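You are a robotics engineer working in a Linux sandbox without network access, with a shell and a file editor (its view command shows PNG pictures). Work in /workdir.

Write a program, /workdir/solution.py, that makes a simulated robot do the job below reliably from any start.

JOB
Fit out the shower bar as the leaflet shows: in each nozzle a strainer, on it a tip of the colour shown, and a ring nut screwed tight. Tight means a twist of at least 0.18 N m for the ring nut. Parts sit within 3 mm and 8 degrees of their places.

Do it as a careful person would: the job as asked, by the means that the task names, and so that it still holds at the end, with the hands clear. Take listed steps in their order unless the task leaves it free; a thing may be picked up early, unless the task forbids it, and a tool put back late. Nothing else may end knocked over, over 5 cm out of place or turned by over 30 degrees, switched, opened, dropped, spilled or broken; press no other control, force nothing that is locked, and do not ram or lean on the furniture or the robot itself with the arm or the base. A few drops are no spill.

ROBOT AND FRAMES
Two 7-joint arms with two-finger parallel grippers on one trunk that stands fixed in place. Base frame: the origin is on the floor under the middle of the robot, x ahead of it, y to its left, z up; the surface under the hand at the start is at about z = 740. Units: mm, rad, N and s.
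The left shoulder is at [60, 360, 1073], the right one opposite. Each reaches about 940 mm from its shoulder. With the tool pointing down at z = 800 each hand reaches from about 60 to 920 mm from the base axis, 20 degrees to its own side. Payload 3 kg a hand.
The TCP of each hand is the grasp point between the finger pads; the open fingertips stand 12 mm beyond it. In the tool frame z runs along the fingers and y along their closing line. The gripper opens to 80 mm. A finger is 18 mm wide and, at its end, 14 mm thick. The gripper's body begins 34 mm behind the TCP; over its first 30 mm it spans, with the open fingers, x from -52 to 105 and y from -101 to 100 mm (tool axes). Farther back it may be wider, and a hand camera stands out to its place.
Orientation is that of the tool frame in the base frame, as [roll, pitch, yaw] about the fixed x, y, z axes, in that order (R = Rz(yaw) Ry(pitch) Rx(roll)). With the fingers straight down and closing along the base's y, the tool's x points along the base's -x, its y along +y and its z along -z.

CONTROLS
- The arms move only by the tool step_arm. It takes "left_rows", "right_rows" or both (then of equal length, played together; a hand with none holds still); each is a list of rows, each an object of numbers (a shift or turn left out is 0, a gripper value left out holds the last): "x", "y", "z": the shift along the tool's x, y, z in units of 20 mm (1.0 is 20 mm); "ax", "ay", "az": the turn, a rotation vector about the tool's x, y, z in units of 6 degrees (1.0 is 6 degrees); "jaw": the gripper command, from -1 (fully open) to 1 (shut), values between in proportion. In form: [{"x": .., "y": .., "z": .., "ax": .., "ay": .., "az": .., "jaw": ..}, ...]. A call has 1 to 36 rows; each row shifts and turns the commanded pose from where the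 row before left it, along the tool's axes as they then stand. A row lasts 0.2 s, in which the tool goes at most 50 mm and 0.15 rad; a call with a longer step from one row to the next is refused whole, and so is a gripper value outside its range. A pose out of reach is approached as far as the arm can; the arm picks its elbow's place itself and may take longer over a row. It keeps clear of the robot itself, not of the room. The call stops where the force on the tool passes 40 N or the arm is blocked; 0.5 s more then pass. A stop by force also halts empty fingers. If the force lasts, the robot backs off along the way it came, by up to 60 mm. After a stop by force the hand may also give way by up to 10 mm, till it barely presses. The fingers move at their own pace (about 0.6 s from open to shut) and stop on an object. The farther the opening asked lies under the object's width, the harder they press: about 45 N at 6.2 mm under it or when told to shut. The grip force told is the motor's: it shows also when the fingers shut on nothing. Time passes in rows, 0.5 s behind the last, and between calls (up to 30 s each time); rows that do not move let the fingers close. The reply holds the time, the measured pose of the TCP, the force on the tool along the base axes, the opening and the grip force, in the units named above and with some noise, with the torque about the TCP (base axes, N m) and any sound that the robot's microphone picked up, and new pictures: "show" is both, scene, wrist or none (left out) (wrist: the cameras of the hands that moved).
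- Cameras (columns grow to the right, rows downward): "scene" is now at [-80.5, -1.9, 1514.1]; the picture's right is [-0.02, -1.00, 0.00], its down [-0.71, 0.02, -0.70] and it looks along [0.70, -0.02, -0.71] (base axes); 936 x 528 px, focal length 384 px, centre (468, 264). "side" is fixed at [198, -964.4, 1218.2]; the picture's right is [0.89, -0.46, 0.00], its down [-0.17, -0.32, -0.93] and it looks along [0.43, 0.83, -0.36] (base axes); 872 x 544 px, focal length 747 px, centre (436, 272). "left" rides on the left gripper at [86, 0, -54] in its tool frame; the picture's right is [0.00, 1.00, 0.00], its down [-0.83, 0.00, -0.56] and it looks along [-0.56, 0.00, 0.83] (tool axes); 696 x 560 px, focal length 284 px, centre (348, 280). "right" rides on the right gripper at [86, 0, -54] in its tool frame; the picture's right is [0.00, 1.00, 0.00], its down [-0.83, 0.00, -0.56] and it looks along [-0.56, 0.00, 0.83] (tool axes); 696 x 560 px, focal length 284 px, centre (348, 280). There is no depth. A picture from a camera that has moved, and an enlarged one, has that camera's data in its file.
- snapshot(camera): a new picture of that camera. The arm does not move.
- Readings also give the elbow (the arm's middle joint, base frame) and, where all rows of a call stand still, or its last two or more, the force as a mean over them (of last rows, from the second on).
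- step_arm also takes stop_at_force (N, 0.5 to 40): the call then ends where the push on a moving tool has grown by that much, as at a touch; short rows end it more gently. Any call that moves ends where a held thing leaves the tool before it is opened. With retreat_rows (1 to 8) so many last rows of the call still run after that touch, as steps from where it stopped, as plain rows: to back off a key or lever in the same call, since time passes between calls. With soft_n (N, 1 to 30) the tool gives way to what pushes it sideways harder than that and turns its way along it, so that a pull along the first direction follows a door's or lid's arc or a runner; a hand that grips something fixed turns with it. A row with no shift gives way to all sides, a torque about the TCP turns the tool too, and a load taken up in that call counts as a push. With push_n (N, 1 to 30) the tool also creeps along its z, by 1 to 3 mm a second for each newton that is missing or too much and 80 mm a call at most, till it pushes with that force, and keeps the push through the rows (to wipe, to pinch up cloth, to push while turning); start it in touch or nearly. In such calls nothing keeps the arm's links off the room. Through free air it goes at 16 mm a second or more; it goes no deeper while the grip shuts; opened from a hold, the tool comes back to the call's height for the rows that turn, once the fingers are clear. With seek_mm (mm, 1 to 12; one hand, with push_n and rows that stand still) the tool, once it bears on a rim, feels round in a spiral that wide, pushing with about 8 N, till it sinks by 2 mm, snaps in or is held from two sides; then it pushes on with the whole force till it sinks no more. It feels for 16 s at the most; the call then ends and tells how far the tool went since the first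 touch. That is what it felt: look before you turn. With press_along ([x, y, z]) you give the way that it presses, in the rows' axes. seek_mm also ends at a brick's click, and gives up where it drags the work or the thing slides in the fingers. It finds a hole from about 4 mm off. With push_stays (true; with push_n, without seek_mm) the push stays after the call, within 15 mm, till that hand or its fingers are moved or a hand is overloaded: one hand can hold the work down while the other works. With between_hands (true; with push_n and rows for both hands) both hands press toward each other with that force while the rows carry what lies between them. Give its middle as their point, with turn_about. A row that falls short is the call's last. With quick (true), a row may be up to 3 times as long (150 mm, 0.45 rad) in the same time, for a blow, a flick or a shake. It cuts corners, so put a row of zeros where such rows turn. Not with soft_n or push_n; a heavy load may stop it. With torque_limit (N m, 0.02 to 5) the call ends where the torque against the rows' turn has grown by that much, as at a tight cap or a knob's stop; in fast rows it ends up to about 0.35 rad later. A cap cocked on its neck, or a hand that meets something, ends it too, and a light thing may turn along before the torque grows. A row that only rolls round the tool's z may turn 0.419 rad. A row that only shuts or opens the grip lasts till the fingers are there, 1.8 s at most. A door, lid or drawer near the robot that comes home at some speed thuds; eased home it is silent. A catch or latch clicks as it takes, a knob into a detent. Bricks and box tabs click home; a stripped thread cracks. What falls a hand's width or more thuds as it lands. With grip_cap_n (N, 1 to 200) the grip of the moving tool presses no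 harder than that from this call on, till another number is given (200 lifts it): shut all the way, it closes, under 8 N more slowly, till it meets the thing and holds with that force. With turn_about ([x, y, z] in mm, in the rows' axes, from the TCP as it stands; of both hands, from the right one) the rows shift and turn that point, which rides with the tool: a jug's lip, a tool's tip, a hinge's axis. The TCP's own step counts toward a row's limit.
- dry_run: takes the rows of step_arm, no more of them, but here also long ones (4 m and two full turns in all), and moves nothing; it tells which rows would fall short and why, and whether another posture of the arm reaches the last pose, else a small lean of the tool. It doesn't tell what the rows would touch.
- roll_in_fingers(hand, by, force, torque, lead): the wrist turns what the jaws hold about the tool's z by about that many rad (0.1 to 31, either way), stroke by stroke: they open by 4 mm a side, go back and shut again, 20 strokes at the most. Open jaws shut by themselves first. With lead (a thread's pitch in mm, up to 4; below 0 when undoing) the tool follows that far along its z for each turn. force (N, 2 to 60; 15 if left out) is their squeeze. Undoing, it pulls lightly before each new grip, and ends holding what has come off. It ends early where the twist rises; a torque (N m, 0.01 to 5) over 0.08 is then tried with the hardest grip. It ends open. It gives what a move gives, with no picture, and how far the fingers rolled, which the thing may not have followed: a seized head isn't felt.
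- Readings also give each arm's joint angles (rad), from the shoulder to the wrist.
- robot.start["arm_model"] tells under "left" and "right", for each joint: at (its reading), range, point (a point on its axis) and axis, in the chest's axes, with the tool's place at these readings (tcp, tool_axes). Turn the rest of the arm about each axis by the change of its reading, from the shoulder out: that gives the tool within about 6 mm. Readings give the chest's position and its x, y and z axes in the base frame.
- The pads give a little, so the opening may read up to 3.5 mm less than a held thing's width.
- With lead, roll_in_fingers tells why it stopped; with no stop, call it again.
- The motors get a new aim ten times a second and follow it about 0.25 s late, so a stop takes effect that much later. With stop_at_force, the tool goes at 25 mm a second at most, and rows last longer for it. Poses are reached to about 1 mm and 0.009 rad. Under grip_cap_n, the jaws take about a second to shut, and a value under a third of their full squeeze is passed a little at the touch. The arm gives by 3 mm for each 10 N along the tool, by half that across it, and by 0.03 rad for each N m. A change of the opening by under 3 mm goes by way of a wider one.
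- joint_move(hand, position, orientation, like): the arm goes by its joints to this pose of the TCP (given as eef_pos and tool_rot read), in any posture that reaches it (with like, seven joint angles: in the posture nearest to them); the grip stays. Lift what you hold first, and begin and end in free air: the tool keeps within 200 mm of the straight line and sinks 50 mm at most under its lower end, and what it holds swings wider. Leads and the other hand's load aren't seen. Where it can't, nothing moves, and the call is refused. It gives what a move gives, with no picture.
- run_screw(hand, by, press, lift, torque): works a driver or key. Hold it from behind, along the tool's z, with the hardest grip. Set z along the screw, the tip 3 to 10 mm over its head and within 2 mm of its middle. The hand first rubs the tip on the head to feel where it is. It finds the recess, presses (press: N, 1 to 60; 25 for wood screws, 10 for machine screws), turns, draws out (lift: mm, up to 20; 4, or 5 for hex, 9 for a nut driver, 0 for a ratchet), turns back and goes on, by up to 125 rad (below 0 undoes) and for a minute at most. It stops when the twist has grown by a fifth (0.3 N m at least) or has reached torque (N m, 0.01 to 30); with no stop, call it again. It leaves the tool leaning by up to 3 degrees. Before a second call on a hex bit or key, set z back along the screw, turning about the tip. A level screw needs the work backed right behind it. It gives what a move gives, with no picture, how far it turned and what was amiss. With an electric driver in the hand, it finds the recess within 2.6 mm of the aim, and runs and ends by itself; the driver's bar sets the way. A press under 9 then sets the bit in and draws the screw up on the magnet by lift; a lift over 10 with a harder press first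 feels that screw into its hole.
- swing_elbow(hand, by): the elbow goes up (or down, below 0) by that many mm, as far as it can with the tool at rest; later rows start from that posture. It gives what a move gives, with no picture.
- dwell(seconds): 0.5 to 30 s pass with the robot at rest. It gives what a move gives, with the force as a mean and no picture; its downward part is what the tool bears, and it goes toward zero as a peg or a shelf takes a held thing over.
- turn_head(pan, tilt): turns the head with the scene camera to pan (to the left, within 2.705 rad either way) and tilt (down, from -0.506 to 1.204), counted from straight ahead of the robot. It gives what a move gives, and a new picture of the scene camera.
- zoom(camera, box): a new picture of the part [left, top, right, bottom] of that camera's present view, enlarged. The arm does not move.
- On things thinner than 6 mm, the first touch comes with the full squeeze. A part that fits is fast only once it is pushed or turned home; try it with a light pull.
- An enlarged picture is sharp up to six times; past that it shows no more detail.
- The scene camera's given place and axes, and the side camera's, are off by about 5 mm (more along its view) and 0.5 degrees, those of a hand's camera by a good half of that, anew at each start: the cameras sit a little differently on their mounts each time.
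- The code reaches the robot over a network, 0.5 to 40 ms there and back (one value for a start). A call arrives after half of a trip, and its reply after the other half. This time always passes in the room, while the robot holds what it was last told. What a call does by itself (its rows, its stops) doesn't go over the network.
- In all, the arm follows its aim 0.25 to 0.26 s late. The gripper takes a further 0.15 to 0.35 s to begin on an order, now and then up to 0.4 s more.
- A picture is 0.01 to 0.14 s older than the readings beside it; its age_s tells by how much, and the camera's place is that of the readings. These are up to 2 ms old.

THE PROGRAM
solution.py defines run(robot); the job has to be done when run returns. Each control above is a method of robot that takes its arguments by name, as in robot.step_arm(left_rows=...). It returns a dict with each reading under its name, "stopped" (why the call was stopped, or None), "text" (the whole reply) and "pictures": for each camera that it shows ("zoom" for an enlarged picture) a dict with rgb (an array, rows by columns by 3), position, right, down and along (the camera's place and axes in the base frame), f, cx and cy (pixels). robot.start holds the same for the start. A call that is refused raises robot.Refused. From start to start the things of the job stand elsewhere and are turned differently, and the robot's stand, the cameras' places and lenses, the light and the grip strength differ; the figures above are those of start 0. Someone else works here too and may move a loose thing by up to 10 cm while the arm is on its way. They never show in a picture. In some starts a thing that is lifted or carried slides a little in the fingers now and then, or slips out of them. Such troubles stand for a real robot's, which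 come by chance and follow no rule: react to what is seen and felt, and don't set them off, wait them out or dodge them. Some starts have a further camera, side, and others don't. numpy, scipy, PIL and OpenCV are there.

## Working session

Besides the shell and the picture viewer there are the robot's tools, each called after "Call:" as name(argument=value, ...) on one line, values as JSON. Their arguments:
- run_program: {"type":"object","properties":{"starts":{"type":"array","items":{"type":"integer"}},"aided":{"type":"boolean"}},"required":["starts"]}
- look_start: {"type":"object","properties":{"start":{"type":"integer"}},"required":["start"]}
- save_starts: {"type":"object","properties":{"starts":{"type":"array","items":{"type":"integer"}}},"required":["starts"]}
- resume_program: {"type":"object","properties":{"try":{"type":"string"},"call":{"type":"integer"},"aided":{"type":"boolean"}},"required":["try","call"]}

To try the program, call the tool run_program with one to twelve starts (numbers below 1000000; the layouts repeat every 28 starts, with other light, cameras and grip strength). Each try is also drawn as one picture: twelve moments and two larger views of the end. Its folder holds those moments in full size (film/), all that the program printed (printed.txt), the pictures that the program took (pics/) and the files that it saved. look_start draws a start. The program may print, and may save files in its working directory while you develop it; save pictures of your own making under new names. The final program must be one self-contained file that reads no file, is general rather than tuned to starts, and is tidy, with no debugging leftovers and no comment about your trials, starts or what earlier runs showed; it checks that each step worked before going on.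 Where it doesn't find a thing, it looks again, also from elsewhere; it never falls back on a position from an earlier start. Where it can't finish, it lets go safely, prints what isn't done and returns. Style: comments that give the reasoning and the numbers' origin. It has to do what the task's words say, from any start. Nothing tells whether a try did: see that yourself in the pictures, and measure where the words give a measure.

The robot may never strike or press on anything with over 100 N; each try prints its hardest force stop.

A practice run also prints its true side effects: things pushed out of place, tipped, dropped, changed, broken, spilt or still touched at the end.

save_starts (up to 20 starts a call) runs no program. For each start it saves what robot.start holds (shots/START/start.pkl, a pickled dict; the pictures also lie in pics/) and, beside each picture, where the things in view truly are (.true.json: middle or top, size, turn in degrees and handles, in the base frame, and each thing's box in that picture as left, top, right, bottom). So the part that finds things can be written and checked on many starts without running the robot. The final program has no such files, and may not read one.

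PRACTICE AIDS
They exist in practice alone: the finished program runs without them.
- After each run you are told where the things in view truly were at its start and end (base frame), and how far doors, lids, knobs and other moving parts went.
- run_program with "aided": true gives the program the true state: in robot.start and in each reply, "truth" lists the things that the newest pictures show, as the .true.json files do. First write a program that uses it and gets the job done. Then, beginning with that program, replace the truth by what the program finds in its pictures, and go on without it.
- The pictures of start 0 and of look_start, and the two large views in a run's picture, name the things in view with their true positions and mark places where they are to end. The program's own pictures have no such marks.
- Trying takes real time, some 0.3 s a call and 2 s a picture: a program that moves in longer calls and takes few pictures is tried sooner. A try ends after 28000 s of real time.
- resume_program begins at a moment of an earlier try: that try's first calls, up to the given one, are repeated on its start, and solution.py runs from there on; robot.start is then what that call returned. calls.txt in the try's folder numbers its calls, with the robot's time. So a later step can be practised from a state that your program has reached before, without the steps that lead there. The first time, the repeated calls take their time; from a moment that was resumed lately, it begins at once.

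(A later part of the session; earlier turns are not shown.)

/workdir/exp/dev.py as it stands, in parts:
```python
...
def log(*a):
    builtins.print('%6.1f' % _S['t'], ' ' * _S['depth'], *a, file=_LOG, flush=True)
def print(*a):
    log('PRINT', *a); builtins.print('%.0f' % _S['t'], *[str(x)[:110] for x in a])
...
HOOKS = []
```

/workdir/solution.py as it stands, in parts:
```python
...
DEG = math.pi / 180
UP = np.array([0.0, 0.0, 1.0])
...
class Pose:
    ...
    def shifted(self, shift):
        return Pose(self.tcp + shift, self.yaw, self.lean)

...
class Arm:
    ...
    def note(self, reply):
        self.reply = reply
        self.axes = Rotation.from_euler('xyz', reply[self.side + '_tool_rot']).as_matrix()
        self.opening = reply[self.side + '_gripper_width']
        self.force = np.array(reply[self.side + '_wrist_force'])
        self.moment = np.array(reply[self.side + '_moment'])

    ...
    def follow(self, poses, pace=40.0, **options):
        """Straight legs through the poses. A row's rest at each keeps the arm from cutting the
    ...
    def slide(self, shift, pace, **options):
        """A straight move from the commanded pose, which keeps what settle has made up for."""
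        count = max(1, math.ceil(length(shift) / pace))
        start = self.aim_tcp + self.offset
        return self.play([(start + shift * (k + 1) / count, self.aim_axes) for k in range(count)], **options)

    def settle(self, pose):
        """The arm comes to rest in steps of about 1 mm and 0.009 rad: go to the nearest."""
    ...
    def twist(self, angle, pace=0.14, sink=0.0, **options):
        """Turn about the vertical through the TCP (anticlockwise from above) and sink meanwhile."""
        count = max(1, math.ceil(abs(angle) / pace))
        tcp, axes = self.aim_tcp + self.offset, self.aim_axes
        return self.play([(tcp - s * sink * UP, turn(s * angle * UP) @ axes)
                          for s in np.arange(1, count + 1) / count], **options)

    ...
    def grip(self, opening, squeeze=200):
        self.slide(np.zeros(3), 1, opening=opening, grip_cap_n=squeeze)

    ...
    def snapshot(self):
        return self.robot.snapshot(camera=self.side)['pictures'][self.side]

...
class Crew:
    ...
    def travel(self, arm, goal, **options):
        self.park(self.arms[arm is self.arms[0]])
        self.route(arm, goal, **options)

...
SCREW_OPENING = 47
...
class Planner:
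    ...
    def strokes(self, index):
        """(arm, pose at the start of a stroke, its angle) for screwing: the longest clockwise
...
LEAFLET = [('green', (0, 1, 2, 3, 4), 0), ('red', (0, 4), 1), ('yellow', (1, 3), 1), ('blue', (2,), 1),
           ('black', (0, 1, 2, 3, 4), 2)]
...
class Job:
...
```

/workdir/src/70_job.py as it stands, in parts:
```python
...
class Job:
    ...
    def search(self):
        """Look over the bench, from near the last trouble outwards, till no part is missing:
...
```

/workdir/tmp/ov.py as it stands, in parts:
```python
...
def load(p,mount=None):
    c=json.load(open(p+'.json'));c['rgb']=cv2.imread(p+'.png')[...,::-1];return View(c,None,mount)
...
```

```bash
cd /workdir && python3 - <<'E'
import re,glob,numpy as np
np.set_printoptions(precision=2,suppress=True,linewidth=200)
for f in sorted(glob.glob('runs/017_start*/log.txt'))[1:6]:
    L=open(f).read().split('\n')
    for i,l in enumerate(L):
        if 'BREAK' in l:
            k=i-1
            while "grip_cap_n': 200" not in L[k]:k-=1
            m0=float(re.search(r'M \[(.*?)\]',L[k])[1].split()[2])
            s=np.array(re.search(r'\[(.*?)\]',l)[1].split(),float)+m0
            print(f[9:16],l.split()[2],'m0 %5.2f'%m0,'quarters',s.reshape(4,4).mean(1),'sd %.2f'%np.diff(s).std())
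E
ls exp; cat exp/e5.py | head -50; grep -n -i -E "torque|twist|M \[" runs/00[5-8]*/printed.txt | cut -c1-170 | head -40
```

```text
start31 0 m0  0.14 quarters [-0.05 -0.1  -0.19 -0.1 ] sd 0.10
start31 1 m0 -0.07 quarters [-0.02 -0.   -0.03 -0.07] sd 0.23
start31 2 m0 -0.05 quarters [-0.2  -0.21 -0.03 -0.08] sd 0.11
start31 3 m0  0.04 quarters [-0.12 -0.12 -0.1  -0.07] sd 0.08
start31 4 m0 -0.06 quarters [ 0.05 -0.1  -0.16 -0.11] sd 0.16
start32 0 m0  0.01 quarters [-0.2  -0.12 -0.09 -0.08] sd 0.07
start32 1 m0  0.04 quarters [-0.18 -0.13 -0.08 -0.11] sd 0.18
start32 2 m0 -0.09 quarters [-0.1  -0.13 -0.1  -0.12] sd 0.09
start32 3 m0 -0.02 quarters [ 0.05 -0.06  0.01 -0.06] sd 0.14
start32 4 m0 -0.18 quarters [-0.12 -0.1  -0.07 -0.05] sd 0.15
start34 0 m0 -0.24 quarters [-0.03 -0.1  -0.04 -0.09] sd 0.14
start34 1 m0 -0.10 quarters [-0.05 -0.04 -0.08 -0.05] sd 0.13
start35 0 m0 -0.02 quarters [-0.24 -0.24 -0.26 -0.23] sd 0.03
start35 1 m0  0.26 quarters [ 0.04 -0.08 -0.23 -0.12] sd 0.10
start35 2 m0  0.12 quarters [-0.01 -0.14 -0.24 -0.17] sd 0.11
start35 3 m0 -0.17 quarters [-0.17 -0.1  -0.09 -0.1 ] sd 0.10
start35 4 m0  0.06 quarters [-0.17 -0.06 -0.12 -0.08] sd 0.10
start39 0 m0 -0.08 quarters [-0.17 -0.12 -0.15 -0.09] sd 0.13
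start39 1 m0  0.13 quarters [-0.17 -0.21 -0.14 -0.17] sd 0.07
start39 2 m0 -0.04 quarters [-0.12 -0.1  -0.13 -0.12] sd 0.06
start39 3 m0 -0.16 quarters [-0.12 -0.16 -0.11 -0.11] sd 0.12
start39 4 m0  0.00 quarters [-0.21 -0.19 -0.04 -0.03] sd 0.07
dev.py
drop.py
e1.py
e2.py
e3.py
e4.py
e5.py
e6.py
torq.py
x.py

def run(robot):
    job = Job(robot); c = job.crew; b = c.bench; R = c.arms[0]
    # profile pictures from the side camera
    sp = robot.start['pictures']['side']; o = np.array(sp['position'])
    cam = Camera(o, np.stack([sp['right'], sp['down'], sp['along']], 1), float(sp['f']), np.array([sp['cx'], sp['cy']], float))
    tcp = np.array([480., -450, 980]); ray = tcp + 50 * UP - o; ray /= length(ray)
    hor = np.cross(ray, UP); hor /= length(hor); dn = np.cross(ray, hor)
    shots = []
    for x, y in ((-hor, ray), (-ray, -hor), (hor, -ray)):
        z = np.cross(x, y); A = np.stack([x, y, z], 1)
        if z[2] > 0: A = np.stack([x, -y, -z], 1)
        rv = rotvec(A @ R.axes.T); a0 = R.axes; t0 = R.tcp; n = int(max(length(rv) / .13, length(tcp - t0) / 40)) + 1
        R.play([(t0 + (tcp - t0) * k / n, turn(rv * k / n) @ a0) for k in list(range(1, n + 1)) + [n]], opening=40)
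        m = cam.project(tcp - 50 * A[:, 2]); h = np.array([872, 544]) * .2
        pic = robot.zoom(camera='side', box=np.round(np.append(m - h, m + h)).astype(int).tolist())['pictures']['zoom']
        shots.append((pic, R.tcp, R.axes, R.opening))
    pickle.dump(shots, open('shots.pkl', 'wb'))
    rv = rotvec(tool_axes(0, 0) @ R.axes.T); a0 = R.axes; n = int(length(rv) / .13) + 1
    R.play([(tcp + 50 * UP * k / n, turn(rv * k / n) @ a0) for k in range(1, n + 1)])
    c.get_bearings()
    res = []
    def probe(v, u, yaw, lean, z0, z1, op=30):
        top = Pose(b.bar.point(v, u, z0), yaw * DEG, lean * DEG)
        try:
            if abs(R.pose.yaw - top.yaw) + abs(R.pose.lean - top.lean) > .1: c.travel(R, top, opening=op)
            else: c.check(R, top, R.follow([Pose(at_height(R.tcp, max(z0, R.tcp[2])), top.yaw, top.lean), top]))
        except Trouble as e:
            log('trouble', v, u, yaw, lean, e); return
        s = R.slide((z1 - z0) * UP, 2, stop_at_force=3)
        res.append((v, u, yaw, lean, bool(s), R.tcp - b.bar.centre, R.axes, R.force, R.moment, R.opening))
        log('probe', v, u, yaw, lean, bool(s), R.tcp - b.bar.centre, R.force, R.moment)
        R.slide(10 * UP, 5)
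    probe(55, -70, 0, 0, 800, 745)
    probe(35, -70, 0, 0, 800, 745); probe(32, -70, 0, 0, 800, 745); probe(38, -70, 0, 0, 800, 745); probe(41, -70, 0, 0, 800, 745)
    probe(-35, -70, 0, 0, 800, 745); probe(-32, -70, 0, 0, 800, 745); probe(-38, -70, 0, 0, 800, 745); probe(-41, -70, 0, 0, 800, 745);probe(-28, -70, 0, 0, 800, 745)
    probe(0, -105, 0, 0, 830, 745)
    for u in (-70, -105):
        for v in (30, 40, 50, 60, 70, 80): probe(v, u, 0, 20, 830, 745)
    for u in (-70, -105):
        for v in (30, 40, 50, 60, 70, 80, 90, 100): probe(v, u, 180, -40, 850, 745)
    pickle.dump(res, open('res.pkl', 'wb'))
    c.park(R)
runs/006_start0/printed.txt:2:at part p [632.4 -23.8 773.2] w 44.9 g 0.1 F [ 0.9 -0.6  0.3] M [ 0.04 -0.06  0.03] None []
runs/006_start0/printed.txt:3:shut p [632.6 -23.9 772.9] w 21.0 g 16.0 F [0.2 0.4 0.1] M [-0.02  0.01  0.  ] None []
runs/006_start0/printed.txt:4:lifted p [633.9 -23.1 802.4] w 21.0 g 16.5 F [-0.4  0.9 -1. ] M [0.04 0.02 0.  ] None []
runs/006_start0/printed.txt:8:down p [ 770.8 -140.4  843.6] w 21.0 g 16.3 F [-1.3  0.7 -1.1] M [ 0.02  0.03 -0.01] None []
runs/006_start0/printed.txt:9:down p [ 770.9 -139.9  839. ] w 21.0 g 16.3 F [-1.1 -0.3 -0.8] M [-0.01 -0.06  0.05] None []
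runs/006_start0/printed.txt:10:down p [ 770.9 -139.8  835.5] w 21.0 g 17.0 F [ 0.9 -0.2  0.1] M [ 0.01 -0.03  0.02] None []
runs/006_start0/printed.txt:11:down p [ 770.9 -140.   830.4] w 21.0 g 16.3 F [ 0.5  0.6 -0.3] M [-0.01 -0.01 -0.01] None []
runs/006_start0/printed.txt:12:down p [ 771.1 -139.7  826.9] w 21.0 g 16.3 F [-0.3 -0.7  0.1] M [ 0.    0.   -0.01] None []
runs/006_start0/printed.txt:13:down p [ 771.2 -139.7  823. ] w 21.0 g 16.2 F [-0.7  0.9 -0.3] M [-0.01 -0.02  0.01] None []
runs/006_start0/printed.txt:14:down p [ 771.1 -139.9  820.2] w 21.0 g 16.9 F [-0.2  0.3  2.3] M [-0.04  0.02  0.01] None []
runs/006_start0/printed.txt:15:down p [ 771.  -139.9  820.2] w 21.0 g 16.3 F [0.2 0.7 0.3] M [-0.03  0.   -0.06] stopped in row 3 (right hand): the force on the tool chan
runs/006_start0/printed.txt:17:open p [ 771.  -140.   820.1] w 35.2 g 0.2 F [0.  0.3 0.7] M [ 0.    0.   -0.01] None []
runs/006_start0/printed.txt:20:at part p [ 610.3 -130.3  759.8] w 45.0 g 0.1 F [0.3 0.7 0.2] M [0.01 0.01 0.01] None []
runs/006_start0/printed.txt:21:shut p [ 610.3 -130.3  759.7] w 15.3 g 17.6 F [-0.4 -0.4 -0.8] M [-0.01 -0.02  0.01] None []
runs/006_start0/printed.txt:22:lifted p [ 611.5 -129.6  790.8] w 15.3 g 17.9 F [ 0.9 -0.6 -1. ] M [ 0.01 -0.04  0.01] None []
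runs/006_start0/printed.txt:27:down p [ 769.2 -139.5  846.1] w 15.3 g 17.3 F [ 0.7 -0.3 -1.2] M [ 0.03 -0.02  0.  ] None []
runs/006_start0/printed.txt:28:down p [ 769.5 -139.5  844. ] w 15.3 g 17.5 F [-0.1  0.8  0.3] M [-0.02  0.   -0.02] None []
runs/006_start0/printed.txt:29:down p [ 769.7 -139.8  842.7] w 15.3 g 17.4 F [-0.3 -0.3  0.1] M [-0.01  0.    0.03] None []
runs/006_start0/printed.txt:30:down p [ 770.  -139.8  840.3] w 15.3 g 18.0 F [ 0.   0.5 -0.4] M [0.05 0.01 0.03] None []
runs/006_start0/printed.txt:31:down p [ 770.  -139.7  840.1] w 15.3 g 17.9 F [-1.2 -0.4  3.7] M [0.01 0.07 0.  ] None []
runs/006_start0/printed.txt:32:down p [ 769.8 -139.6  839.9] w 15.3 g 18.0 F [-0.1  0.7  0.1] M [ 0.02  0.   -0.04] stopped in row 2 (right hand): the force on the tool c
runs/006_start0/printed.txt:35:open p [ 769.8 -139.6  839.9] w 35.3 g 0.1 F [0.5 0.3 0.1] M [ 0.01  0.04 -0.01] None []
runs/006_start0/printed.txt:39:at part p [691.7 -93.5 763.7] w 59.9 g 0.1 F [ 0.  -1.   0.7] M [-0.02  0.01 -0.01] None []
runs/006_start0/printed.txt:40:shut p [692.1 -93.8 763.7] w 35.6 g 17.9 F [ 0.2 -0.3  0.3] M [-0.01  0.02  0.  ] None []
runs/006_start0/printed.txt:41:lifted p [692.4 -94.4 794.1] w 35.6 g 18.1 F [-0.8 -0.4  0.2] M [-0.02 -0.02 -0.02] None []
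runs/006_start0/printed.txt:47:down p [ 770.9 -139.9  862.3] w 35.6 g 18.5 F [ 1.1 -1.  -0.6] M [ 0.05  0.   -0.04] None []
runs/006_start0/printed.txt:48:down p [ 770.9 -140.1  859.4] w 35.6 g 18.4 F [-0.4 -0.3  0. ] M [ 0.    0.01 -0.01] None []
runs/006_start0/printed.txt:49:down p [ 771.8 -140.4  856.5] w 35.6 g 18.2 F [-0.1  0.   0.3] M [ 0.03 -0.02  0.01] None []
runs/006_start0/printed.txt:50:down p [ 770.9 -140.2  853.9] w 35.6 g 18.2 F [ 0.7 -0.7 -0.3] M [-0.02  0.05 -0.01] None []
runs/006_start0/printed.txt:51:down p [ 771.8 -139.6  850.5] w 35.6 g 18.4 F [ 0.1  0.9 -0.7] M [-0.03 -0.02 -0.07] None []
runs/006_start0/printed.txt:52:down p [ 771.7 -140.7  846.5] w 35.6 g 17.8 F [-0.1  0.7  0. ] M [0.01 0.   0.02] None []
runs/006_start0/printed.txt:53:down p [ 771.  -140.1  843.8] w 35.6 g 18.1 F [ 0.1 -0.5 -0.5] M [ 0.02 -0.03 -0.02] None []
runs/006_start0/printed.txt:54:down p [ 771.2 -140.4  840.9] w 35.6 g 18.3 F [-0.4  0.2  0.5] M [ 0.02 -0.01  0.02] None []
runs/006_start0/printed.txt:55:down p [ 771.3 -139.8  838.1] w 35.6 g 18.4 F [ 0.6 -0.7 -0.4] M [0.   0.   0.01] None []
runs/006_start0/printed.txt:56:down p [ 771.  -139.8  834.6] w 35.6 g 17.4 F [-0.2  0.1  0.1] M [ 0.02  0.01 -0.03] None []
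runs/006_start0/printed.txt:57:down p [ 770.9 -139.8  832.2] w 35.6 g 18.1 F [-0.3  0.3 -0.9] M [-0.01 -0.03  0.03] None []
runs/006_start0/printed.txt:58:down p [ 770.8 -139.7  830.9] w 35.6 g 18.4 F [-0.8  0.2  2.2] M [0.03 0.07 0.  ] None []
runs/006_start0/printed.txt:59:down p [ 771.2 -139.1  828.4] w 35.7 g 17.0 F [ 1.   2.5 -0.7] M [ 0.09 -0.02 -0.01] stopped in row 3 (right hand): the force on the tool c
runs/006_start0/printed.txt:63:roll p [ 769.8 -140.5  824.2] w 54.0 g 0.1 F [ 0.6 -0.2 -0.1] M [ 0.    0.03 -0.02] the twist at the wrist rose to the torque asked for ['f
runs/006_start0/printed.txt:67:roll p [ 769.4 -141.3  825.3] w 54.1 g 0.0 F [-0.1 -0.1 -0.4] M [ 0.01 -0.02 -0.02] the twist at the wrist rose to the torque asked for ['f
```

```bash
cd /workdir && cat > exp/e7.py <<'E'


# twist against angle on one nozzle
LEAFLET[:] = [('green', (1,), 0), ('red', (1,), 1), ('black', (1,), 2)]
Job.left_to_do = lambda s: [] if 1 in s.tight else ['x']
Job.is_awkward = lambda s, p: False
def _curve_hook(job):
    back = job.stand_back
    def back2():
        arm, start, stroke = job.planner.strokes(1)
        pose = Pose(start.tcp, start.yaw - stroke / 3, start.lean)
        job.crew.travel(arm, pose.shifted(35 * UP), opening=SCREW_OPENING)
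        arm.follow([pose], 6, stop_at_force=8); arm.settle(pose)
        def nut():
            r = job.robot.snapshot(camera=arm.side)
            x = [x for x in r['truth'] if x['name'] == 'ring nut' and x['centre'][2] > 800]
            return x[0] if x else None
        def turn_of():
            x = nut(); return x and [x[k] for k in x if 'turn' in k or 'yaw' in k]
        log('NUT', nut())
        def read(n=3):
            m = []
            for _ in range(n):
                arm.note(job.robot.dwell(seconds=0.5)); m.append(arm.moment[2])
            return np.array(m)
        log('free', read(6)); log(arm.reply['text'][-600:])
        arm.grip(0, 200); log('grip', read(6), arm.reply[arm.side + '_grip_force'], turn_of())
        y0 = arm.pose.yaw
        for sign, n, step in ((-1, 22, 0.035), (1, 22, 0.05)):
            for k in range(n):
                s = arm.twist(sign * step, pace=0.012); m0 = arm.moment[2]; t = arm.reply['text']; m = read(2)
                log('CURVE', '%6.1f' % ((arm.pose.yaw - y0) / DEG), '%5.2f' % m0, m, turn_of(), s, 'CRACK' * ('crack' in t))
                if abs(m.mean()) > 0.95: break
        arm.grip(SCREW_OPENING); arm.slide(40 * UP, 10)
        back()
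    job.stand_back = back2
HOOKS.append(_curve_hook)
E
cat src/*.py exp/dev.py exp/e7.py > solution.py
```

```text
(no output)
```

Call:
run_program(starts=[1,33], aided=true)

```text
start 1: the program ran to its end; ended at 379 s after 346 calls; force stops 0; side effects: none; picture: runs/018_start1/film.png
truly, at the start (base frame, mm): nozzle strainer middle [718.0, 113.0, 758.0], turned -118.0 degrees; nozzle tip middle [628.0, -276.0, 751.0], turned -133.0 degrees; nozzle strainer middle [607.0, -137.0, 758.0], turned 107.0 degrees; nozzle tip middle [559.0, -74.0, 751.0], turned -8.0 degrees; nozzle strainer middle [646.0, -69.0, 758.0], turned -49.0 degrees; nozzle tip middle [681.0, -159.0, 751.0], turned 88.0 degrees; nozzle strainer middle [787.0, 129.0, 758.0], turned 69.0 degrees; nozzle tip middle [645.0, -576.0, 751.0], turned -178.0 degrees; nozzle strainer middle [706.0, -25.0, 758.0], turned 113.0 degrees; nozzle tip middle [716.0, -393.0, 751.0], turned 121.0 degrees; ring nut middle [601.0, -476.0, 753.0], turned 9.0 degrees; ring nut middle [692.0, -258.0, 753.0], turned 96.0 degrees; ring nut middle [664.0, -470.0, 753.0], turned 56.0 degrees; ring nut middle [508.0, -376.0, 753.0], turned 30.0 degrees; ring nut middle [801.0, -388.0, 753.0], turned 165.0 degrees; strainer holder middle [660.0, 115.0, 747.0], turned -90.0 degrees
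truly, at the end (base frame, mm): nozzle strainer middle [718.0, 113.0, 758.0], turned -118.0 degrees; nozzle tip middle [769.0, -189.0, 828.0], turned -134.0 degrees; nozzle strainer middle [769.0, -189.0, 804.0], turned 107.0 degrees; nozzle tip middle [559.0, -74.0, 751.0], turned -8.0 degrees; nozzle strainer middle [646.0, -69.0, 758.0], turned -49.0 degrees; nozzle tip middle [681.0, -159.0, 751.0], turned 88.0 degrees; nozzle strainer middle [787.0, 129.0, 758.0], turned 69.0 degrees; nozzle tip middle [645.0, -576.0, 751.0], turned -178.0 degrees; nozzle strainer middle [706.0, -25.0, 758.0], turned 113.0 degrees; nozzle tip middle [716.0, -393.0, 751.0], turned 121.0 degrees; ring nut middle [601.0, -476.0, 753.0], turned 9.0 degrees; ring nut middle [770.0, -190.0, 812.0], turned 123.0 degrees; ring nut middle [664.0, -470.0, 753.0], turned 56.0 degrees; ring nut middle [508.0, -376.0, 753.0], turned 30.0 degrees; ring nut middle [801.0, -388.0, 753.0], turned 165.0 degrees; strainer holder middle [660.0, 115.0, 747.0], turned -90.0 degrees
379 The shower bar is fitted out.

start 33: the program ran to its end; ended at 397 s after 361 calls; force stops 0; side effects: none; picture: runs/018_start33/film.png
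truly, at the start (base frame, mm): nozzle strainer middle [723.0, -28.0, 758.0], turned 76.0 degrees; nozzle tip middle [697.0, -136.0, 751.0], turned -174.0 degrees; nozzle strainer middle [581.0, -24.0, 758.0], turned 135.0 degrees; nozzle tip middle [559.0, -170.0, 751.0], turned 58.0 degrees; nozzle strainer middle [735.0, 254.0, 758.0], turned 115.0 degrees; nozzle tip middle [760.0, -490.0, 751.0], turned -106.0 degrees; nozzle strainer middle [647.0, -116.0, 758.0], turned -37.0 degrees; nozzle tip middle [648.0, -59.0, 751.0], turned -14.0 degrees; nozzle strainer middle [856.0, 198.0, 758.0], turned -127.0 degrees; nozzle tip middle [819.0, -423.0, 751.0], turned 47.0 degrees; ring nut middle [824.0, -112.0, 753.0], turned -103.0 degrees; ring nut middle [673.0, -347.0, 753.0], turned 73.0 degrees; ring nut middle [559.0, -259.0, 753.0], turned 128.0 degrees; ring nut middle [684.0, -198.0, 753.0], turned -12.0 degrees; ring nut middle [825.0, -341.0, 753.0], turned 7.0 degrees; strainer holder middle [660.0, 115.0, 747.0], turned -90.0 degrees
truly, at the end (base frame, mm): nozzle strainer middle [723.0, -28.0, 758.0], turned 76.0 degrees; nozzle tip middle [770.0, -190.0, 828.0], turned -171.0 degrees; nozzle strainer middle [770.0, -191.0, 804.0], turned 122.0 degrees; nozzle tip middle [559.0, -170.0, 751.0], turned 58.0 degrees; nozzle strainer middle [735.0, 254.0, 758.0], turned 115.0 degrees; nozzle tip middle [760.0, -490.0, 751.0], turned -106.0 degrees; nozzle strainer middle [647.0, -116.0, 758.0], turned -37.0 degrees; nozzle tip middle [648.0, -59.0, 751.0], turned -14.0 degrees; nozzle strainer middle [856.0, 198.0, 758.0], turned -127.0 degrees; nozzle tip middle [819.0, -423.0, 751.0], turned 47.0 degrees; ring nut middle [824.0, -112.0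, 753.0], turned -103.0 degrees; ring nut middle [673.0, -347.0, 753.0], turned 73.0 degrees; ring nut middle [559.0, -259.0, 753.0], turned 128.0 degrees; ring nut middle [770.0, -190.0, 812.0], turned 4.0 degrees; ring nut middle [825.0, -341.0, 753.0], turned 7.0 degrees; strainer holder middle [660.0, 115.0, 747.0], turned -90.0 degrees
397 The shower bar is fitted out.
```

```bash
cd /workdir; sed -n '/ screw 1/,$p' runs/018_start1/log.txt | cut -c1-200; echo ======; sed -n '/ screw 1/,$p' runs/018_start33/log.txt | grep -E "CURVE|grip |0.38|0.14" | cut -c1-170
```

```text
 130.5  screw 1
 138.2   route r [ 769.9 -189.   855.7] y199 l0 err [-0.9  0.5 -0.3] q [-0.1  0.9  0.4  1.4 -0.4  1.  -3. ] elb -55 wall 912
 140.3   play 8 {'stop_at_force': 8} [ 768.7 -189.   824.9] y199 l-0 err [-1.2  0.   0.1] w 50.0 F [0.6 0.  0.4] M [-0.04 -0.01  0.02] 
 142.5   play 1 {'grip_cap_n': 15} [ 769.9 -189.1  825.2] y199 l-0 err [ 0.  -0.1  0.4] w 36.2 F [-0.7  0.8  2.7] M [ 0.01 -0.01  0.  ] 
 150.8   play 35 {'torque_limit': 0.14} [ 769.1 -188.8  823.8] y-81 l-0 err [-0.8  0.2  0.6] w 36.2 F [ 1.8 -0.1 -2.4] M [-0.01 -0.08 -0.02] 
 164.4   play 1 {'grip_cap_n': 15} [ 770.1 -189.   822.9] y199 l0 err [0.2 0.  1.7] w 36.2 F [ 0.7 -0.3 -0.3] M [-0.02 -0.01 -0.02] 
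 172.7   play 35 {'torque_limit': 0.14} [ 769.4 -188.8  821.2] y-81 l-0 err [-0.5  0.2  1.5] w 36.2 F [ 1.4  0.6 -5.1] M [-0.02 -0.02 -0.04] 
 187.0   play 1 {'grip_cap_n': 15} [ 769.8 -189.1  822.4] y198 l-0 err [-0.1 -0.1  5.7] w 35.2 F [ 0.6 -2.4  0. ] M [-0.01  0.03  0.01] 
 191.9   play 35 {'torque_limit': 0.14} [ 769.2 -189.2  821.3] y32 l0 err [-0.7 -0.2  5.6] w 35.1 F [ 0.5 -0.9 -0.5] M [-0.07 -0.15 -0.05] stopped in row 23 (right hand): the torque grew by the amount
 196.3   play 1 {'grip_cap_n': 35} [ 769.8 -188.8  820.5] y32 l0 err [-0.1  0.2 -0.2] w 34.9 F [-0.1  0.8 -0.8] M [ 0.   -0.01 -0.01] 
 200.3   play 30 {'torque_limit': 0.38} [ 769.8 -188.9  820.5] y23 l0 err [-0.1  0.1 -0.2] w 34.9 F [ 0.8 -0.5 -0.3] M [ 0.19  0.19 -0.01] stopped in row 9 (right hand): the torque grew by the amount 
 202.8   #17 screw black [ 769.9 -188.9  798.3] t0.2 d [ 0.08  0.14 -0.41] s 0.39 truth [ 0.1 -1.1  0.9] t0
 207.6  route r [ 769.9 -189.   855.7] y105 l0 err [-0.3 -0.4 -0.2] q [ 0.2  0.8  0.1  1.4 -0.1  0.9 -1.6] elb -14 wall 872
 209.9  play 8 {'stop_at_force': 8} [ 770.2 -189.1  821.1] y105 l0 err [ 0.3 -0.1  0.4] w 46.9 F [-0.7  0.1 -0.9] M [ 0.   -0.01  0.01] 
 209.9  NUT {'name': 'ring nut', 'centre': [770.0, -190.0, 812.0], 'size': [35.0, 35.0, 26.0], 'yaw': 83.0, 'tilt': 0, 'foot_top_z': [799.0, 824.0]}
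 215.9  free [ 0.    0.01  0.02  0.01 -0.01  0.02]
 215.9  0
left_grip_force: 0.1
left_joint angles: [-0.162, -0.094, 0.045, 2.433, 0.003, 0.806, -0.119]
left_elbow: [113.4, 366.7, 1395.4]
right_eef_pos: [770.9, -189.7, 821.2]
right_tool_rot: [-3.14, 0.0, -1.303]
right_wrist_force: [-0.4, -0.2, 0.0]
right_mean force: [0.16, 0.26, -0.23]
right_moment: [0.0, 0.01, 0.02]
right_gripper_width: 46.9
right_grip_force: 0.1
right_joint angles: [0.159, 0.88, 0.101, 1.391, -0.099, 0.874, -1.552]
right_elbow: [350.2, -307.2, 1212.5]
chest position: [-0.2, -0.1, 1072.9]
chest axes: [[1.0, 0.0, 0.0], [0.0, 1.0, 0.0], [0.0, 0.0, 1.0]]
head pan, tilt: [-0.182, 0.773]
 217.6  play 1 {'grip_cap_n': 200} [ 769.5 -189.2  821.1] y105 l-0 err [-0.4 -0.2  0.4] w 35.8 F [-1.9  0.5  0.2] M [-0.03  0.2   0.04] 
 223.6  grip [0.06 0.03 0.07 0.1  0.08 0.07] 23.3 [83.0]
 226.7  CURVE   -1.9  0.28 [0.16 0.13] [82.0] None 
 229.9  CURVE   -4.0  0.31 [0.12 0.15] [81.0] None 
 233.0  CURVE   -6.1  0.35 [0.2  0.13] [80.0] None 
 236.1  CURVE   -8.1  0.33 [0.22 0.15] [80.0] None 
 239.3  CURVE  -10.1  0.32 [0.23 0.09] [79.0] None 
 242.4  CURVE  -12.0  0.24 [0.04 0.04] [79.0] None 
 245.6  CURVE  -13.9  0.26 [0.07 0.12] [79.0] None 
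 248.7  CURVE  -16.3  0.22 [0.06 0.12] [79.0] None 
 251.9  CURVE  -18.0  0.23 [0.12 0.05] [79.0] None 
 255.0  CURVE  -20.2  0.26 [0.05 0.03] [78.0] None 
 258.1  CURVE  -22.3  0.12 [-0.04 -0.15] [78.0] None 
 261.3  CURVE  -24.2  0.18 [ 0.1  -0.01] [78.0] None 
 264.4  CURVE  -26.2  0.24 [ 0.1  -0.04] [78.0] None 
 267.6  CURVE  -28.2  0.43 [0.26 0.28] [78.0] None 
 270.7  CURVE  -30.0  0.60 [0.12 0.03] [77.0] None 
 273.9  CURVE  -32.0  0.48 [0.31 0.02] [75.0] None 
 277.0  CURVE  -33.9  0.47 [0.4  0.09] [74.0] None 
 280.1  CURVE  -35.9  0.47 [0.28 0.02] [74.0] None 
 283.3  CURVE  -37.9  0.33 [0.13 0.12] [73.0] None 
 286.4  CURVE  -40.2  0.36 [0.25 0.03] [73.0] None 
 289.6  CURVE  -42.1  0.43 [0.25 0.18] [73.0] None 
 292.7  CURVE  -44.2  0.37 [0.06 0.11] [73.0] None 
 296.2  CURVE  -41.4 -0.08 [-0.18  0.07] [73.0] None 
 299.8  CURVE  -38.7 -0.16 [-0.05 -0.07] [73.0] None 
 303.3  CURVE  -35.8 -0.18 [ 0.1  -0.08] [73.0] None 
 306.8  CURVE  -32.9 -0.17 [-0.14  0.14] [74.0] None 
 310.4  CURVE  -30.4 -0.39 [-0.06 -0.18] [75.0] None 
 313.9  CURVE  -27.4 -0.39 [-0.1  -0.17] [77.0] None 
 317.4  CURVE  -24.8 -0.32 [-0.13 -0.08] [79.0] None 
 321.0  CURVE  -21.8 -0.22 [-0.09 -0.1 ] [82.0] None 
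 324.5  CURVE  -19.0 -0.23 [-0.08 -0.1 ] [85.0] None 
 328.1  CURVE  -16.2 -0.16 [-0.03 -0.03] [88.0] None 
 331.6  CURVE  -13.3 -0.11 [ 0.02 -0.03] [91.0] None 
 335.1  CURVE  -10.3 -0.02 [ 0.   -0.05] [94.0] None 
 338.7  CURVE   -7.3 -0.05 [-0.07 -0.02] [97.0] None 
 342.2  CURVE   -4.5 -0.03 [-0.01 -0.02] [100.0] None 
 345.8  CURVE   -1.9  0.00 [-0.01 -0.06] [103.0] None 
 349.3  CURVE    1.0 -0.04 [-0.03 -0.02] [106.0] None 
 352.8  CURVE    4.1 -0.04 [-0.04 -0.03] [109.0] None 
 356.4  CURVE    6.8 -0.03 [ 0.   -0.03] [111.0] None 
 359.9  CURVE    9.6 -0.03 [-0.04  0.01] [114.0] None 
 363.4  CURVE   12.5 -0.06 [ 0.02 -0.03] [117.0] None 
 367.0  CURVE   15.5 -0.07 [-0.08 -0.03] [120.0] None 
 370.5  CURVE   18.2 -0.01 [0.02 0.02] [123.0] None 
 373.7  stand_back
 373.7   free_hands
 379.1   route r [ 440. -400. 1020.] y0 l0 err [-0.7  1.3  0. ] q [-0.1 -0.4 -0.1  2.7 -0.   0.9 -0.1] elb -7 wall 926
 379.1  PRINT The shower bar is fitted out.
 379.1  real 781 cpu 9
======
 165.3   play 35 {'torque_limit': 0.14} [ 770.8 -190.1  823.1] y-81 l-0 err [-0.4 -0.  -0.2] w 35.2 F [ 0.1 -0.1 -0.3] M [-0.01 -0.03 -0.05] 
 187.0   play 35 {'torque_limit': 0.14} [ 770.8 -189.7  821.5] y-82 l0 err [-0.4  0.4  1.8] w 36.2 F [-0.6  0.1  1. ] M [-0.04  0.02 -0.02] 
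 205.6   play 35 {'torque_limit': 0.14} [ 771.2 -190.   821.4] y33 l0 err [-2.   1.1  2.7] w 36.0 F [ 0.9  2.3 -0.9] M [-0.12 -0.03 -0.04] stopped in row 23 (right hand):
 212.3   play 30 {'torque_limit': 0.38} [ 771.3 -189.9  820.3] y26 l0 err [-0.9  0.2 -0.4] w 35.8 F [-0.5  0.7 -0.1] M [ 0.04  0.04 -0.23] stopped in row 8 (right hand): 
 215.1   #17 screw black [ 771.2 -189.9  798.8] t0.2 d [0.02 0.16 0.14] s 0.37 truth [-1.2 -0.   0.4] t0
right_mean force: [0.02, 0.14, 0.54]
 237.0  grip [-0.02 -0.02 -0.03 -0.09 -0.05 -0.06] 27.0 [-27.0]
 240.2  CURVE   -2.0  0.25 [0.13 0.04] [-28.0] None 
 243.4  CURVE   -4.0  0.24 [0.05 0.04] [-28.0] None 
 246.6  CURVE   -6.1  0.20 [0.08 0.05] [-28.0] None 
 249.8  CURVE   -7.8  0.22 [ 0.1  -0.03] [-28.0] None 
 253.0  CURVE   -9.9  0.10 [ 0.06 -0.06] [-28.0] None 
 256.2  CURVE  -12.1  0.13 [-0.01 -0.04] [-28.0] None 
 259.6  CURVE  -13.7  0.27 [0.15 0.24] [-29.0] None 
 262.8  CURVE  -15.6  0.34 [0.16 0.05] [-30.0] None 
 266.0  CURVE  -17.7  0.46 [0.17 0.2 ] [-32.0] None 
 269.2  CURVE  -19.8  0.50 [0.2  0.03] [-33.0] None 
 272.6  CURVE  -21.8  0.45 [0.4  0.23] [-34.0] None 
 275.8  CURVE  -23.8  0.61 [0.38 0.26] [-35.0] None 
 279.0  CURVE  -25.5  0.44 [0.51 0.3 ] [-36.0] None 
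 282.2  CURVE  -27.7  0.49 [0.11 0.08] [-36.0] None 
 285.4  CURVE  -29.5  0.41 [0.11 0.06] [-36.0] None 
 288.6  CURVE  -31.8  0.45 [0.13 0.07] [-37.0] None 
 291.8  CURVE  -33.8  0.32 [0.15 0.2 ] [-37.0] None 
 295.0  CURVE  -35.9  0.33 [0.3  0.24] [-37.0] None 
 298.2  CURVE  -37.8  0.31 [ 0.03 -0.09] [-37.0] None 
 301.4  CURVE  -40.2  0.31 [0.09 0.16] [-37.0] None 
 305.4  CURVE  -42.2  0.09 [0.13 0.12] [-37.0] None 
 308.6  CURVE  -44.2  0.27 [ 0.13 -0.12] [-37.0] None 
 312.2  CURVE  -41.5 -0.47 [-0.23 -0.05] [-36.0] None 
 315.9  CURVE  -38.5 -0.24 [-0.23 -0.17] [-36.0] None 
 319.5  CURVE  -35.8 -0.21 [-0.26 -0.16] [-35.0] None 
 323.1  CURVE  -32.9 -0.29 [-0.14 -0.11] [-34.0] None 
 327.4  CURVE  -30.0 -0.18 [0.   0.04] [-34.0] None 
 331.0  CURVE  -27.2 -0.21 [0.06 0.09] [-33.0] None 
 334.6  CURVE  -24.3 -0.26 [-0.14 -0.07] [-33.0] None 
 338.3  CURVE  -21.4 -0.13 [ 0.17 -0.06] [-33.0] None 
 341.9  CURVE  -18.4 -0.21 [-0.07  0.08] [-32.0] None 
 345.5  CURVE  -15.8 -0.37 [-0.15 -0.12] [-30.0] None 
 349.1  CURVE  -13.0 -0.27 [-0.14 -0.12] [-28.0] None 
 352.7  CURVE  -10.0 -0.17 [-0.07  0.  ] [-25.0] None 
 356.3  CURVE   -7.3 -0.14 [-0.09 -0.03] [-22.0] None 
 359.9  CURVE   -4.4 -0.14 [ 0.01 -0.07] [-19.0] None 
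 363.5  CURVE   -1.7 -0.06 [ 0.01 -0.04] [-16.0] None 
 367.1  CURVE    1.2 -0.06 [-0.05  0.  ] [-13.0] None 
 370.8  CURVE    4.3 -0.01 [-0.01 -0.02] [-10.0] None 
 374.4  CURVE    7.1  0.01 [-0.07 -0.03] [-8.0] None 
 378.0  CURVE    9.7  0.00 [-0.05 -0.01] [-5.0] None 
 381.6  CURVE   12.5 -0.05 [0.01 0.  ] [-2.0] None 
 385.2  CURVE   15.5 -0.02 [-0.05 -0.01] [1.0] None 
 388.8  CURVE   18.4 -0.04 [-0.04  0.01] [4.0] None 
```

```bash
cd /workdir && grep -E "route r|swing right" runs/017_start34/log.txt | awk '{print}' | sed -E 's/err \[[^]]*\] //' | cut -c1-140 | awk -F'q \\[' '{split($2,a," "); if (a[1]+0>1.2 || a[1]+0<-1.2) f=1; if(!f){p3=p2;p2=p1;p1=$0} else {if(n==0){print p3;print p2;print p1}; if(n<14)print; n++}}'; python3 - <<'E'
import re,glob,numpy as np
for f in sorted(glob.glob('/workdir/runs/01[4-7]_start*/log.txt')):
    m={'l':[],'r':[]}
    for l in open(f):
        x=re.search(r'route (.) .* q \[(.*?)\]',l)
        if x: m[x[1]].append(np.array(x[2].split(),float))
    print(f[14:25],*['%s q1 %.1f q3 %.1f'%(k,abs(np.array(v)[:,0]).max(),abs(np.array(v)[:,2]).max()) for k,v in m.items()],end=' | ')
E
```

```text
1005.7   route r [ 456.  -118.7  866.4] y105 l21 q [ 0.9  0.2 -0.3  2.5  0.8  0.6 -2.1] elb 32 wall 951
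1020.2   route r [770.8 118.2 890.6] y30 l21 q [ 0.9  1.2 -0.6  0.9  0.7  0.8 -0.2] elb 50 wall 809
1039.1   swing right 1.6s [  39.  -228.8 1368.5] [  35.5 -322.8 1397.8] tcp [-0.3 -0.1  0. ] None
1040.4   route r [ 440. -400. 1020.] y0 l0 q [ 2.6  0.5 -2.7  2.7  0.3  1.  -0.3] elb 75 wall 947
1125.5  swing right 1.0s [ 369.9 -400.9 1167.5] [ 368.7 -395.4 1175.2] tcp [0.  0.2 0.1] None
1126.2  route r [ 770.3 -160.9  855.7] y61 l0 q [ 2.8 -1.1 -2.2  1.3 -0.9  1.2 -0.4] elb -118 wall 1064
1127.1  swing right 0.9s [ 369.4 -396.  1167.8] [ 365.9 -389.5 1172.3] tcp [-0.3  0.4 -0.1] None
1147.1  swing right 1.1s [ 373.  -401.  1161.5] [ 367.3 -387.  1179.6] tcp [0.1 0.2 0.4] None
1149.3  route r [770.2 -90.9 855.7] y66 l0 q [ 2.9 -1.4 -1.9  1.1 -1.3  1.4 -0.4] elb -125 wall 1038
1150.1  swing right 0.8s [ 384.5 -370.4 1108.5] [ 384.5 -370.4 1108.5] tcp [0. 0. 0.] None
1170.4  swing right 1.0s [ 385.2 -371.1 1088. ] [ 384.9 -376.  1093.7] tcp [-0.1  0.1 -0.4] None
1171.6  route r [770.1 -20.9 855.7] y71 l0 q [ 2.9 -1.6 -1.6  1.1 -1.5  1.5 -0.5] elb -125 wall 1035
014_start12 l q1 1.2 q3 0.8 r q1 1.5 q3 0.9 | 014_start2/ l q1 0.7 q3 0.6 r q1 0.7 q3 0.6 | 014_start3/ l q1 0.9 q3 0.8 r q1 0.8 q3 0.5 | 014_start4/ l q1 0.7 q3 0.7 r q1 2.0 q3 2.2 | 014_start7/ l q1 0.7 q3 0.9 r q1 0.8 q3 0.6 | 014_start9/ l q1 1.2 q3 0.7 r q1 0.7 q3 0.6 | 015_start10 l q1 1.9 q3 1.7 r q1 1.9 q3 1.1 | 015_start11 l q1 0.8 q3 0.7 r q1 1.2 q3 0.8 | 015_start13 l q1 1.0 q3 0.6 r q1 0.9 q3 0.8 | 015_start5/ l q1 0.8 q3 0.6 r q1 1.7 q3 1.2 | 015_start6/ l q1 1.2 q3 1.2 r q1 0.8 q3 0.6 | 015_start9/ l q1 1.0 q3 1.3 r q1 0.9 q3 0.8 | 016_start0/ l q1 0.7 q3 0.6 r q1 0.9 q3 0.6 | 016_start1/ l q1 0.8 q3 0.6 r q1 1.1 q3 0.8 | 016_start10 l q1 0.8 q3 0.7 r q1 1.2 q3 0.6 | 016_start5/ l q1 0.8 q3 0.6 r q1 1.0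 q3 0.6 | 016_start8/ l q1 0.7 q3 0.7 r q1 1.0 q3 0.7 | 016_start9/ l q1 0.7 q3 0.6 r q1 0.8 q3 0.7 | 017_start30 l q1 0.7 q3 0.6 r q1 0.8 q3 0.5 | 017_start31 l q1 0.6 q3 0.7 r q1 1.5 q3 0.7 | 017_start32 l q1 0.7 q3 0.7 r q1 0.9 q3 0.6 | 017_start34 l q1 0.7 q3 0.7 r q1 2.9 q3 2.7 | 017_start35 l q1 1.4 q3 1.1 r q1 1.1 q3 0.8 | 017_start39 l q1 0.7 q3 0.7 r q1 1.4 q3 0.6 | 017_start40 l q1 0.7 q3 0.6 r q1 0.7 q3 0.8 | 017_start41 l q1 0.8 q3 0.6 r q1 1.1 q3 0.6 | 
```

```bash
cd /workdir && python3 - <<'E'
import json,glob
for s in range(14):
    T={}
    for f in glob.glob(f'shots/{s}/pics/*.true.json'):
        for t in json.load(open(f))['things']:
            if t['name'] in('strainer holder','leaflet'): T[t['name']]=(t['centre'],t.get('yaw'))
    print(s,T)
E
grep -h "update +" runs/017_start3{5,1}/log.txt runs/014_start{7,12}/log.txt | cut -c1-150 | grep -v "black.*black.*black" | head -30
```

```text
0 {'strainer holder': ([660.0, 165.0, 747.0], -90.0)}
1 {'strainer holder': ([660.0, 115.0, 747.0], -90.0)}
2 {'strainer holder': ([660.0, 165.0, 747.0], -90.0)}
3 {'strainer holder': ([660.0, 365.0, 747.0], -90.0)}
4 {'strainer holder': ([660.0, 165.0, 747.0], -90.0)}
5 {'strainer holder': ([660.0, 115.0, 747.0], -90.0)}
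6 {'strainer holder': ([660.0, 215.0, 747.0], -90.0)}
7 {'strainer holder': ([665.0, 117.0, 747.0], -96.0)}
8 {'strainer holder': ([660.0, 265.0, 747.0], -90.0)}
9 {'strainer holder': ([660.0, 115.0, 747.0], -90.0)}
10 {'strainer holder': ([660.0, 265.0, 747.0], -90.0)}
11 {'strainer holder': ([660.0, 215.0, 747.0], -90.0)}
12 {'strainer holder': ([710.0, 165.0, 747.0], -90.0)}
13 {'strainer holder': ([660.0, 65.0, 747.0], -90.0)}
  56.7  update + green[802. 223.]/4 green[741.  18.]/4 green[688. 241.]/14 red[545. 154.]/14 red[543.  89.]/3 yellow[736. -41.]/4 yellow[536. -95.]/3 
  56.7  update + green[690. 301.]/3 green[575. 271.]/3 black[833. -36.]/22 -
 245.0   update + black[680. -78.]/20 -
 361.8   update + green[811. 187.]/3 - black[680. -78.]
 370.9   update + green[810. 208.]/1 - green[811. 187.]
 433.2   update + green[445. -44.]/1 -
 457.9   update + green[ 447. -121.]/1 - green[445. -44.]
 510.4   update + red[589.  28.]/13 -
 543.5   update + black[680. -77.]/20 -
 639.1   update + - black[680. -77.]
 665.9   update + black[ 630. -242.]/3 -
  54.7  update + green[739. 244.]/15 green[644.  95.]/3 red[703. 189.]/4 yellow[722.  74.]/4 yellow[626. 152.]/3 blue[ 537. -206.]/3 black[ 840. -134.
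  54.7  update + green[741. 584.]/4 green[527. 231.]/3 green[513. 128.]/3 red[588. 244.]/3 black[515. -59.]/3 -
 298.7   update + green[453.  62.]/2 -
 362.7   update + green[408. 103.]/2 -
 633.5   update + blue[ 539. -203.]/4 -
1012.4   update + black[719.  48.]/20 - black[514. -77.]
  50.1  update + green[803. 218.]/4 green[741.  15.]/4 green[691. 235.]/14 red[548. 152.]/14 red[546.  88.]/3 yellow[736. -43.]/4 yellow[537. -95.]/3 
  50.1  update + green[692. 301.]/3 green[576. 271.]/3 -
  58.0   update + black[832. -37.]/21 -
 257.6   update + black[680. -77.]/20 -
 354.1   update + black[ 634. -146.]/2 -
 486.9   update + - black[681. -78.] black[ 634. -146.]
 553.7   update + black[ 615. -140.]/2 -
  51.7  update + green[813. 153.]/15 green[786.  44.]/4 green[725.  -3.]/4 green[ 670. -142.]/3 green[ 631. -239.]/3 red[ 752. -144.]/4 red[662.  13.]
 510.3   update + black[ 693. -351.]/3 -
 513.4   update + black[ 700. -326.]/1 -
 750.4   update + black[ 699. -332.]/2 -
```

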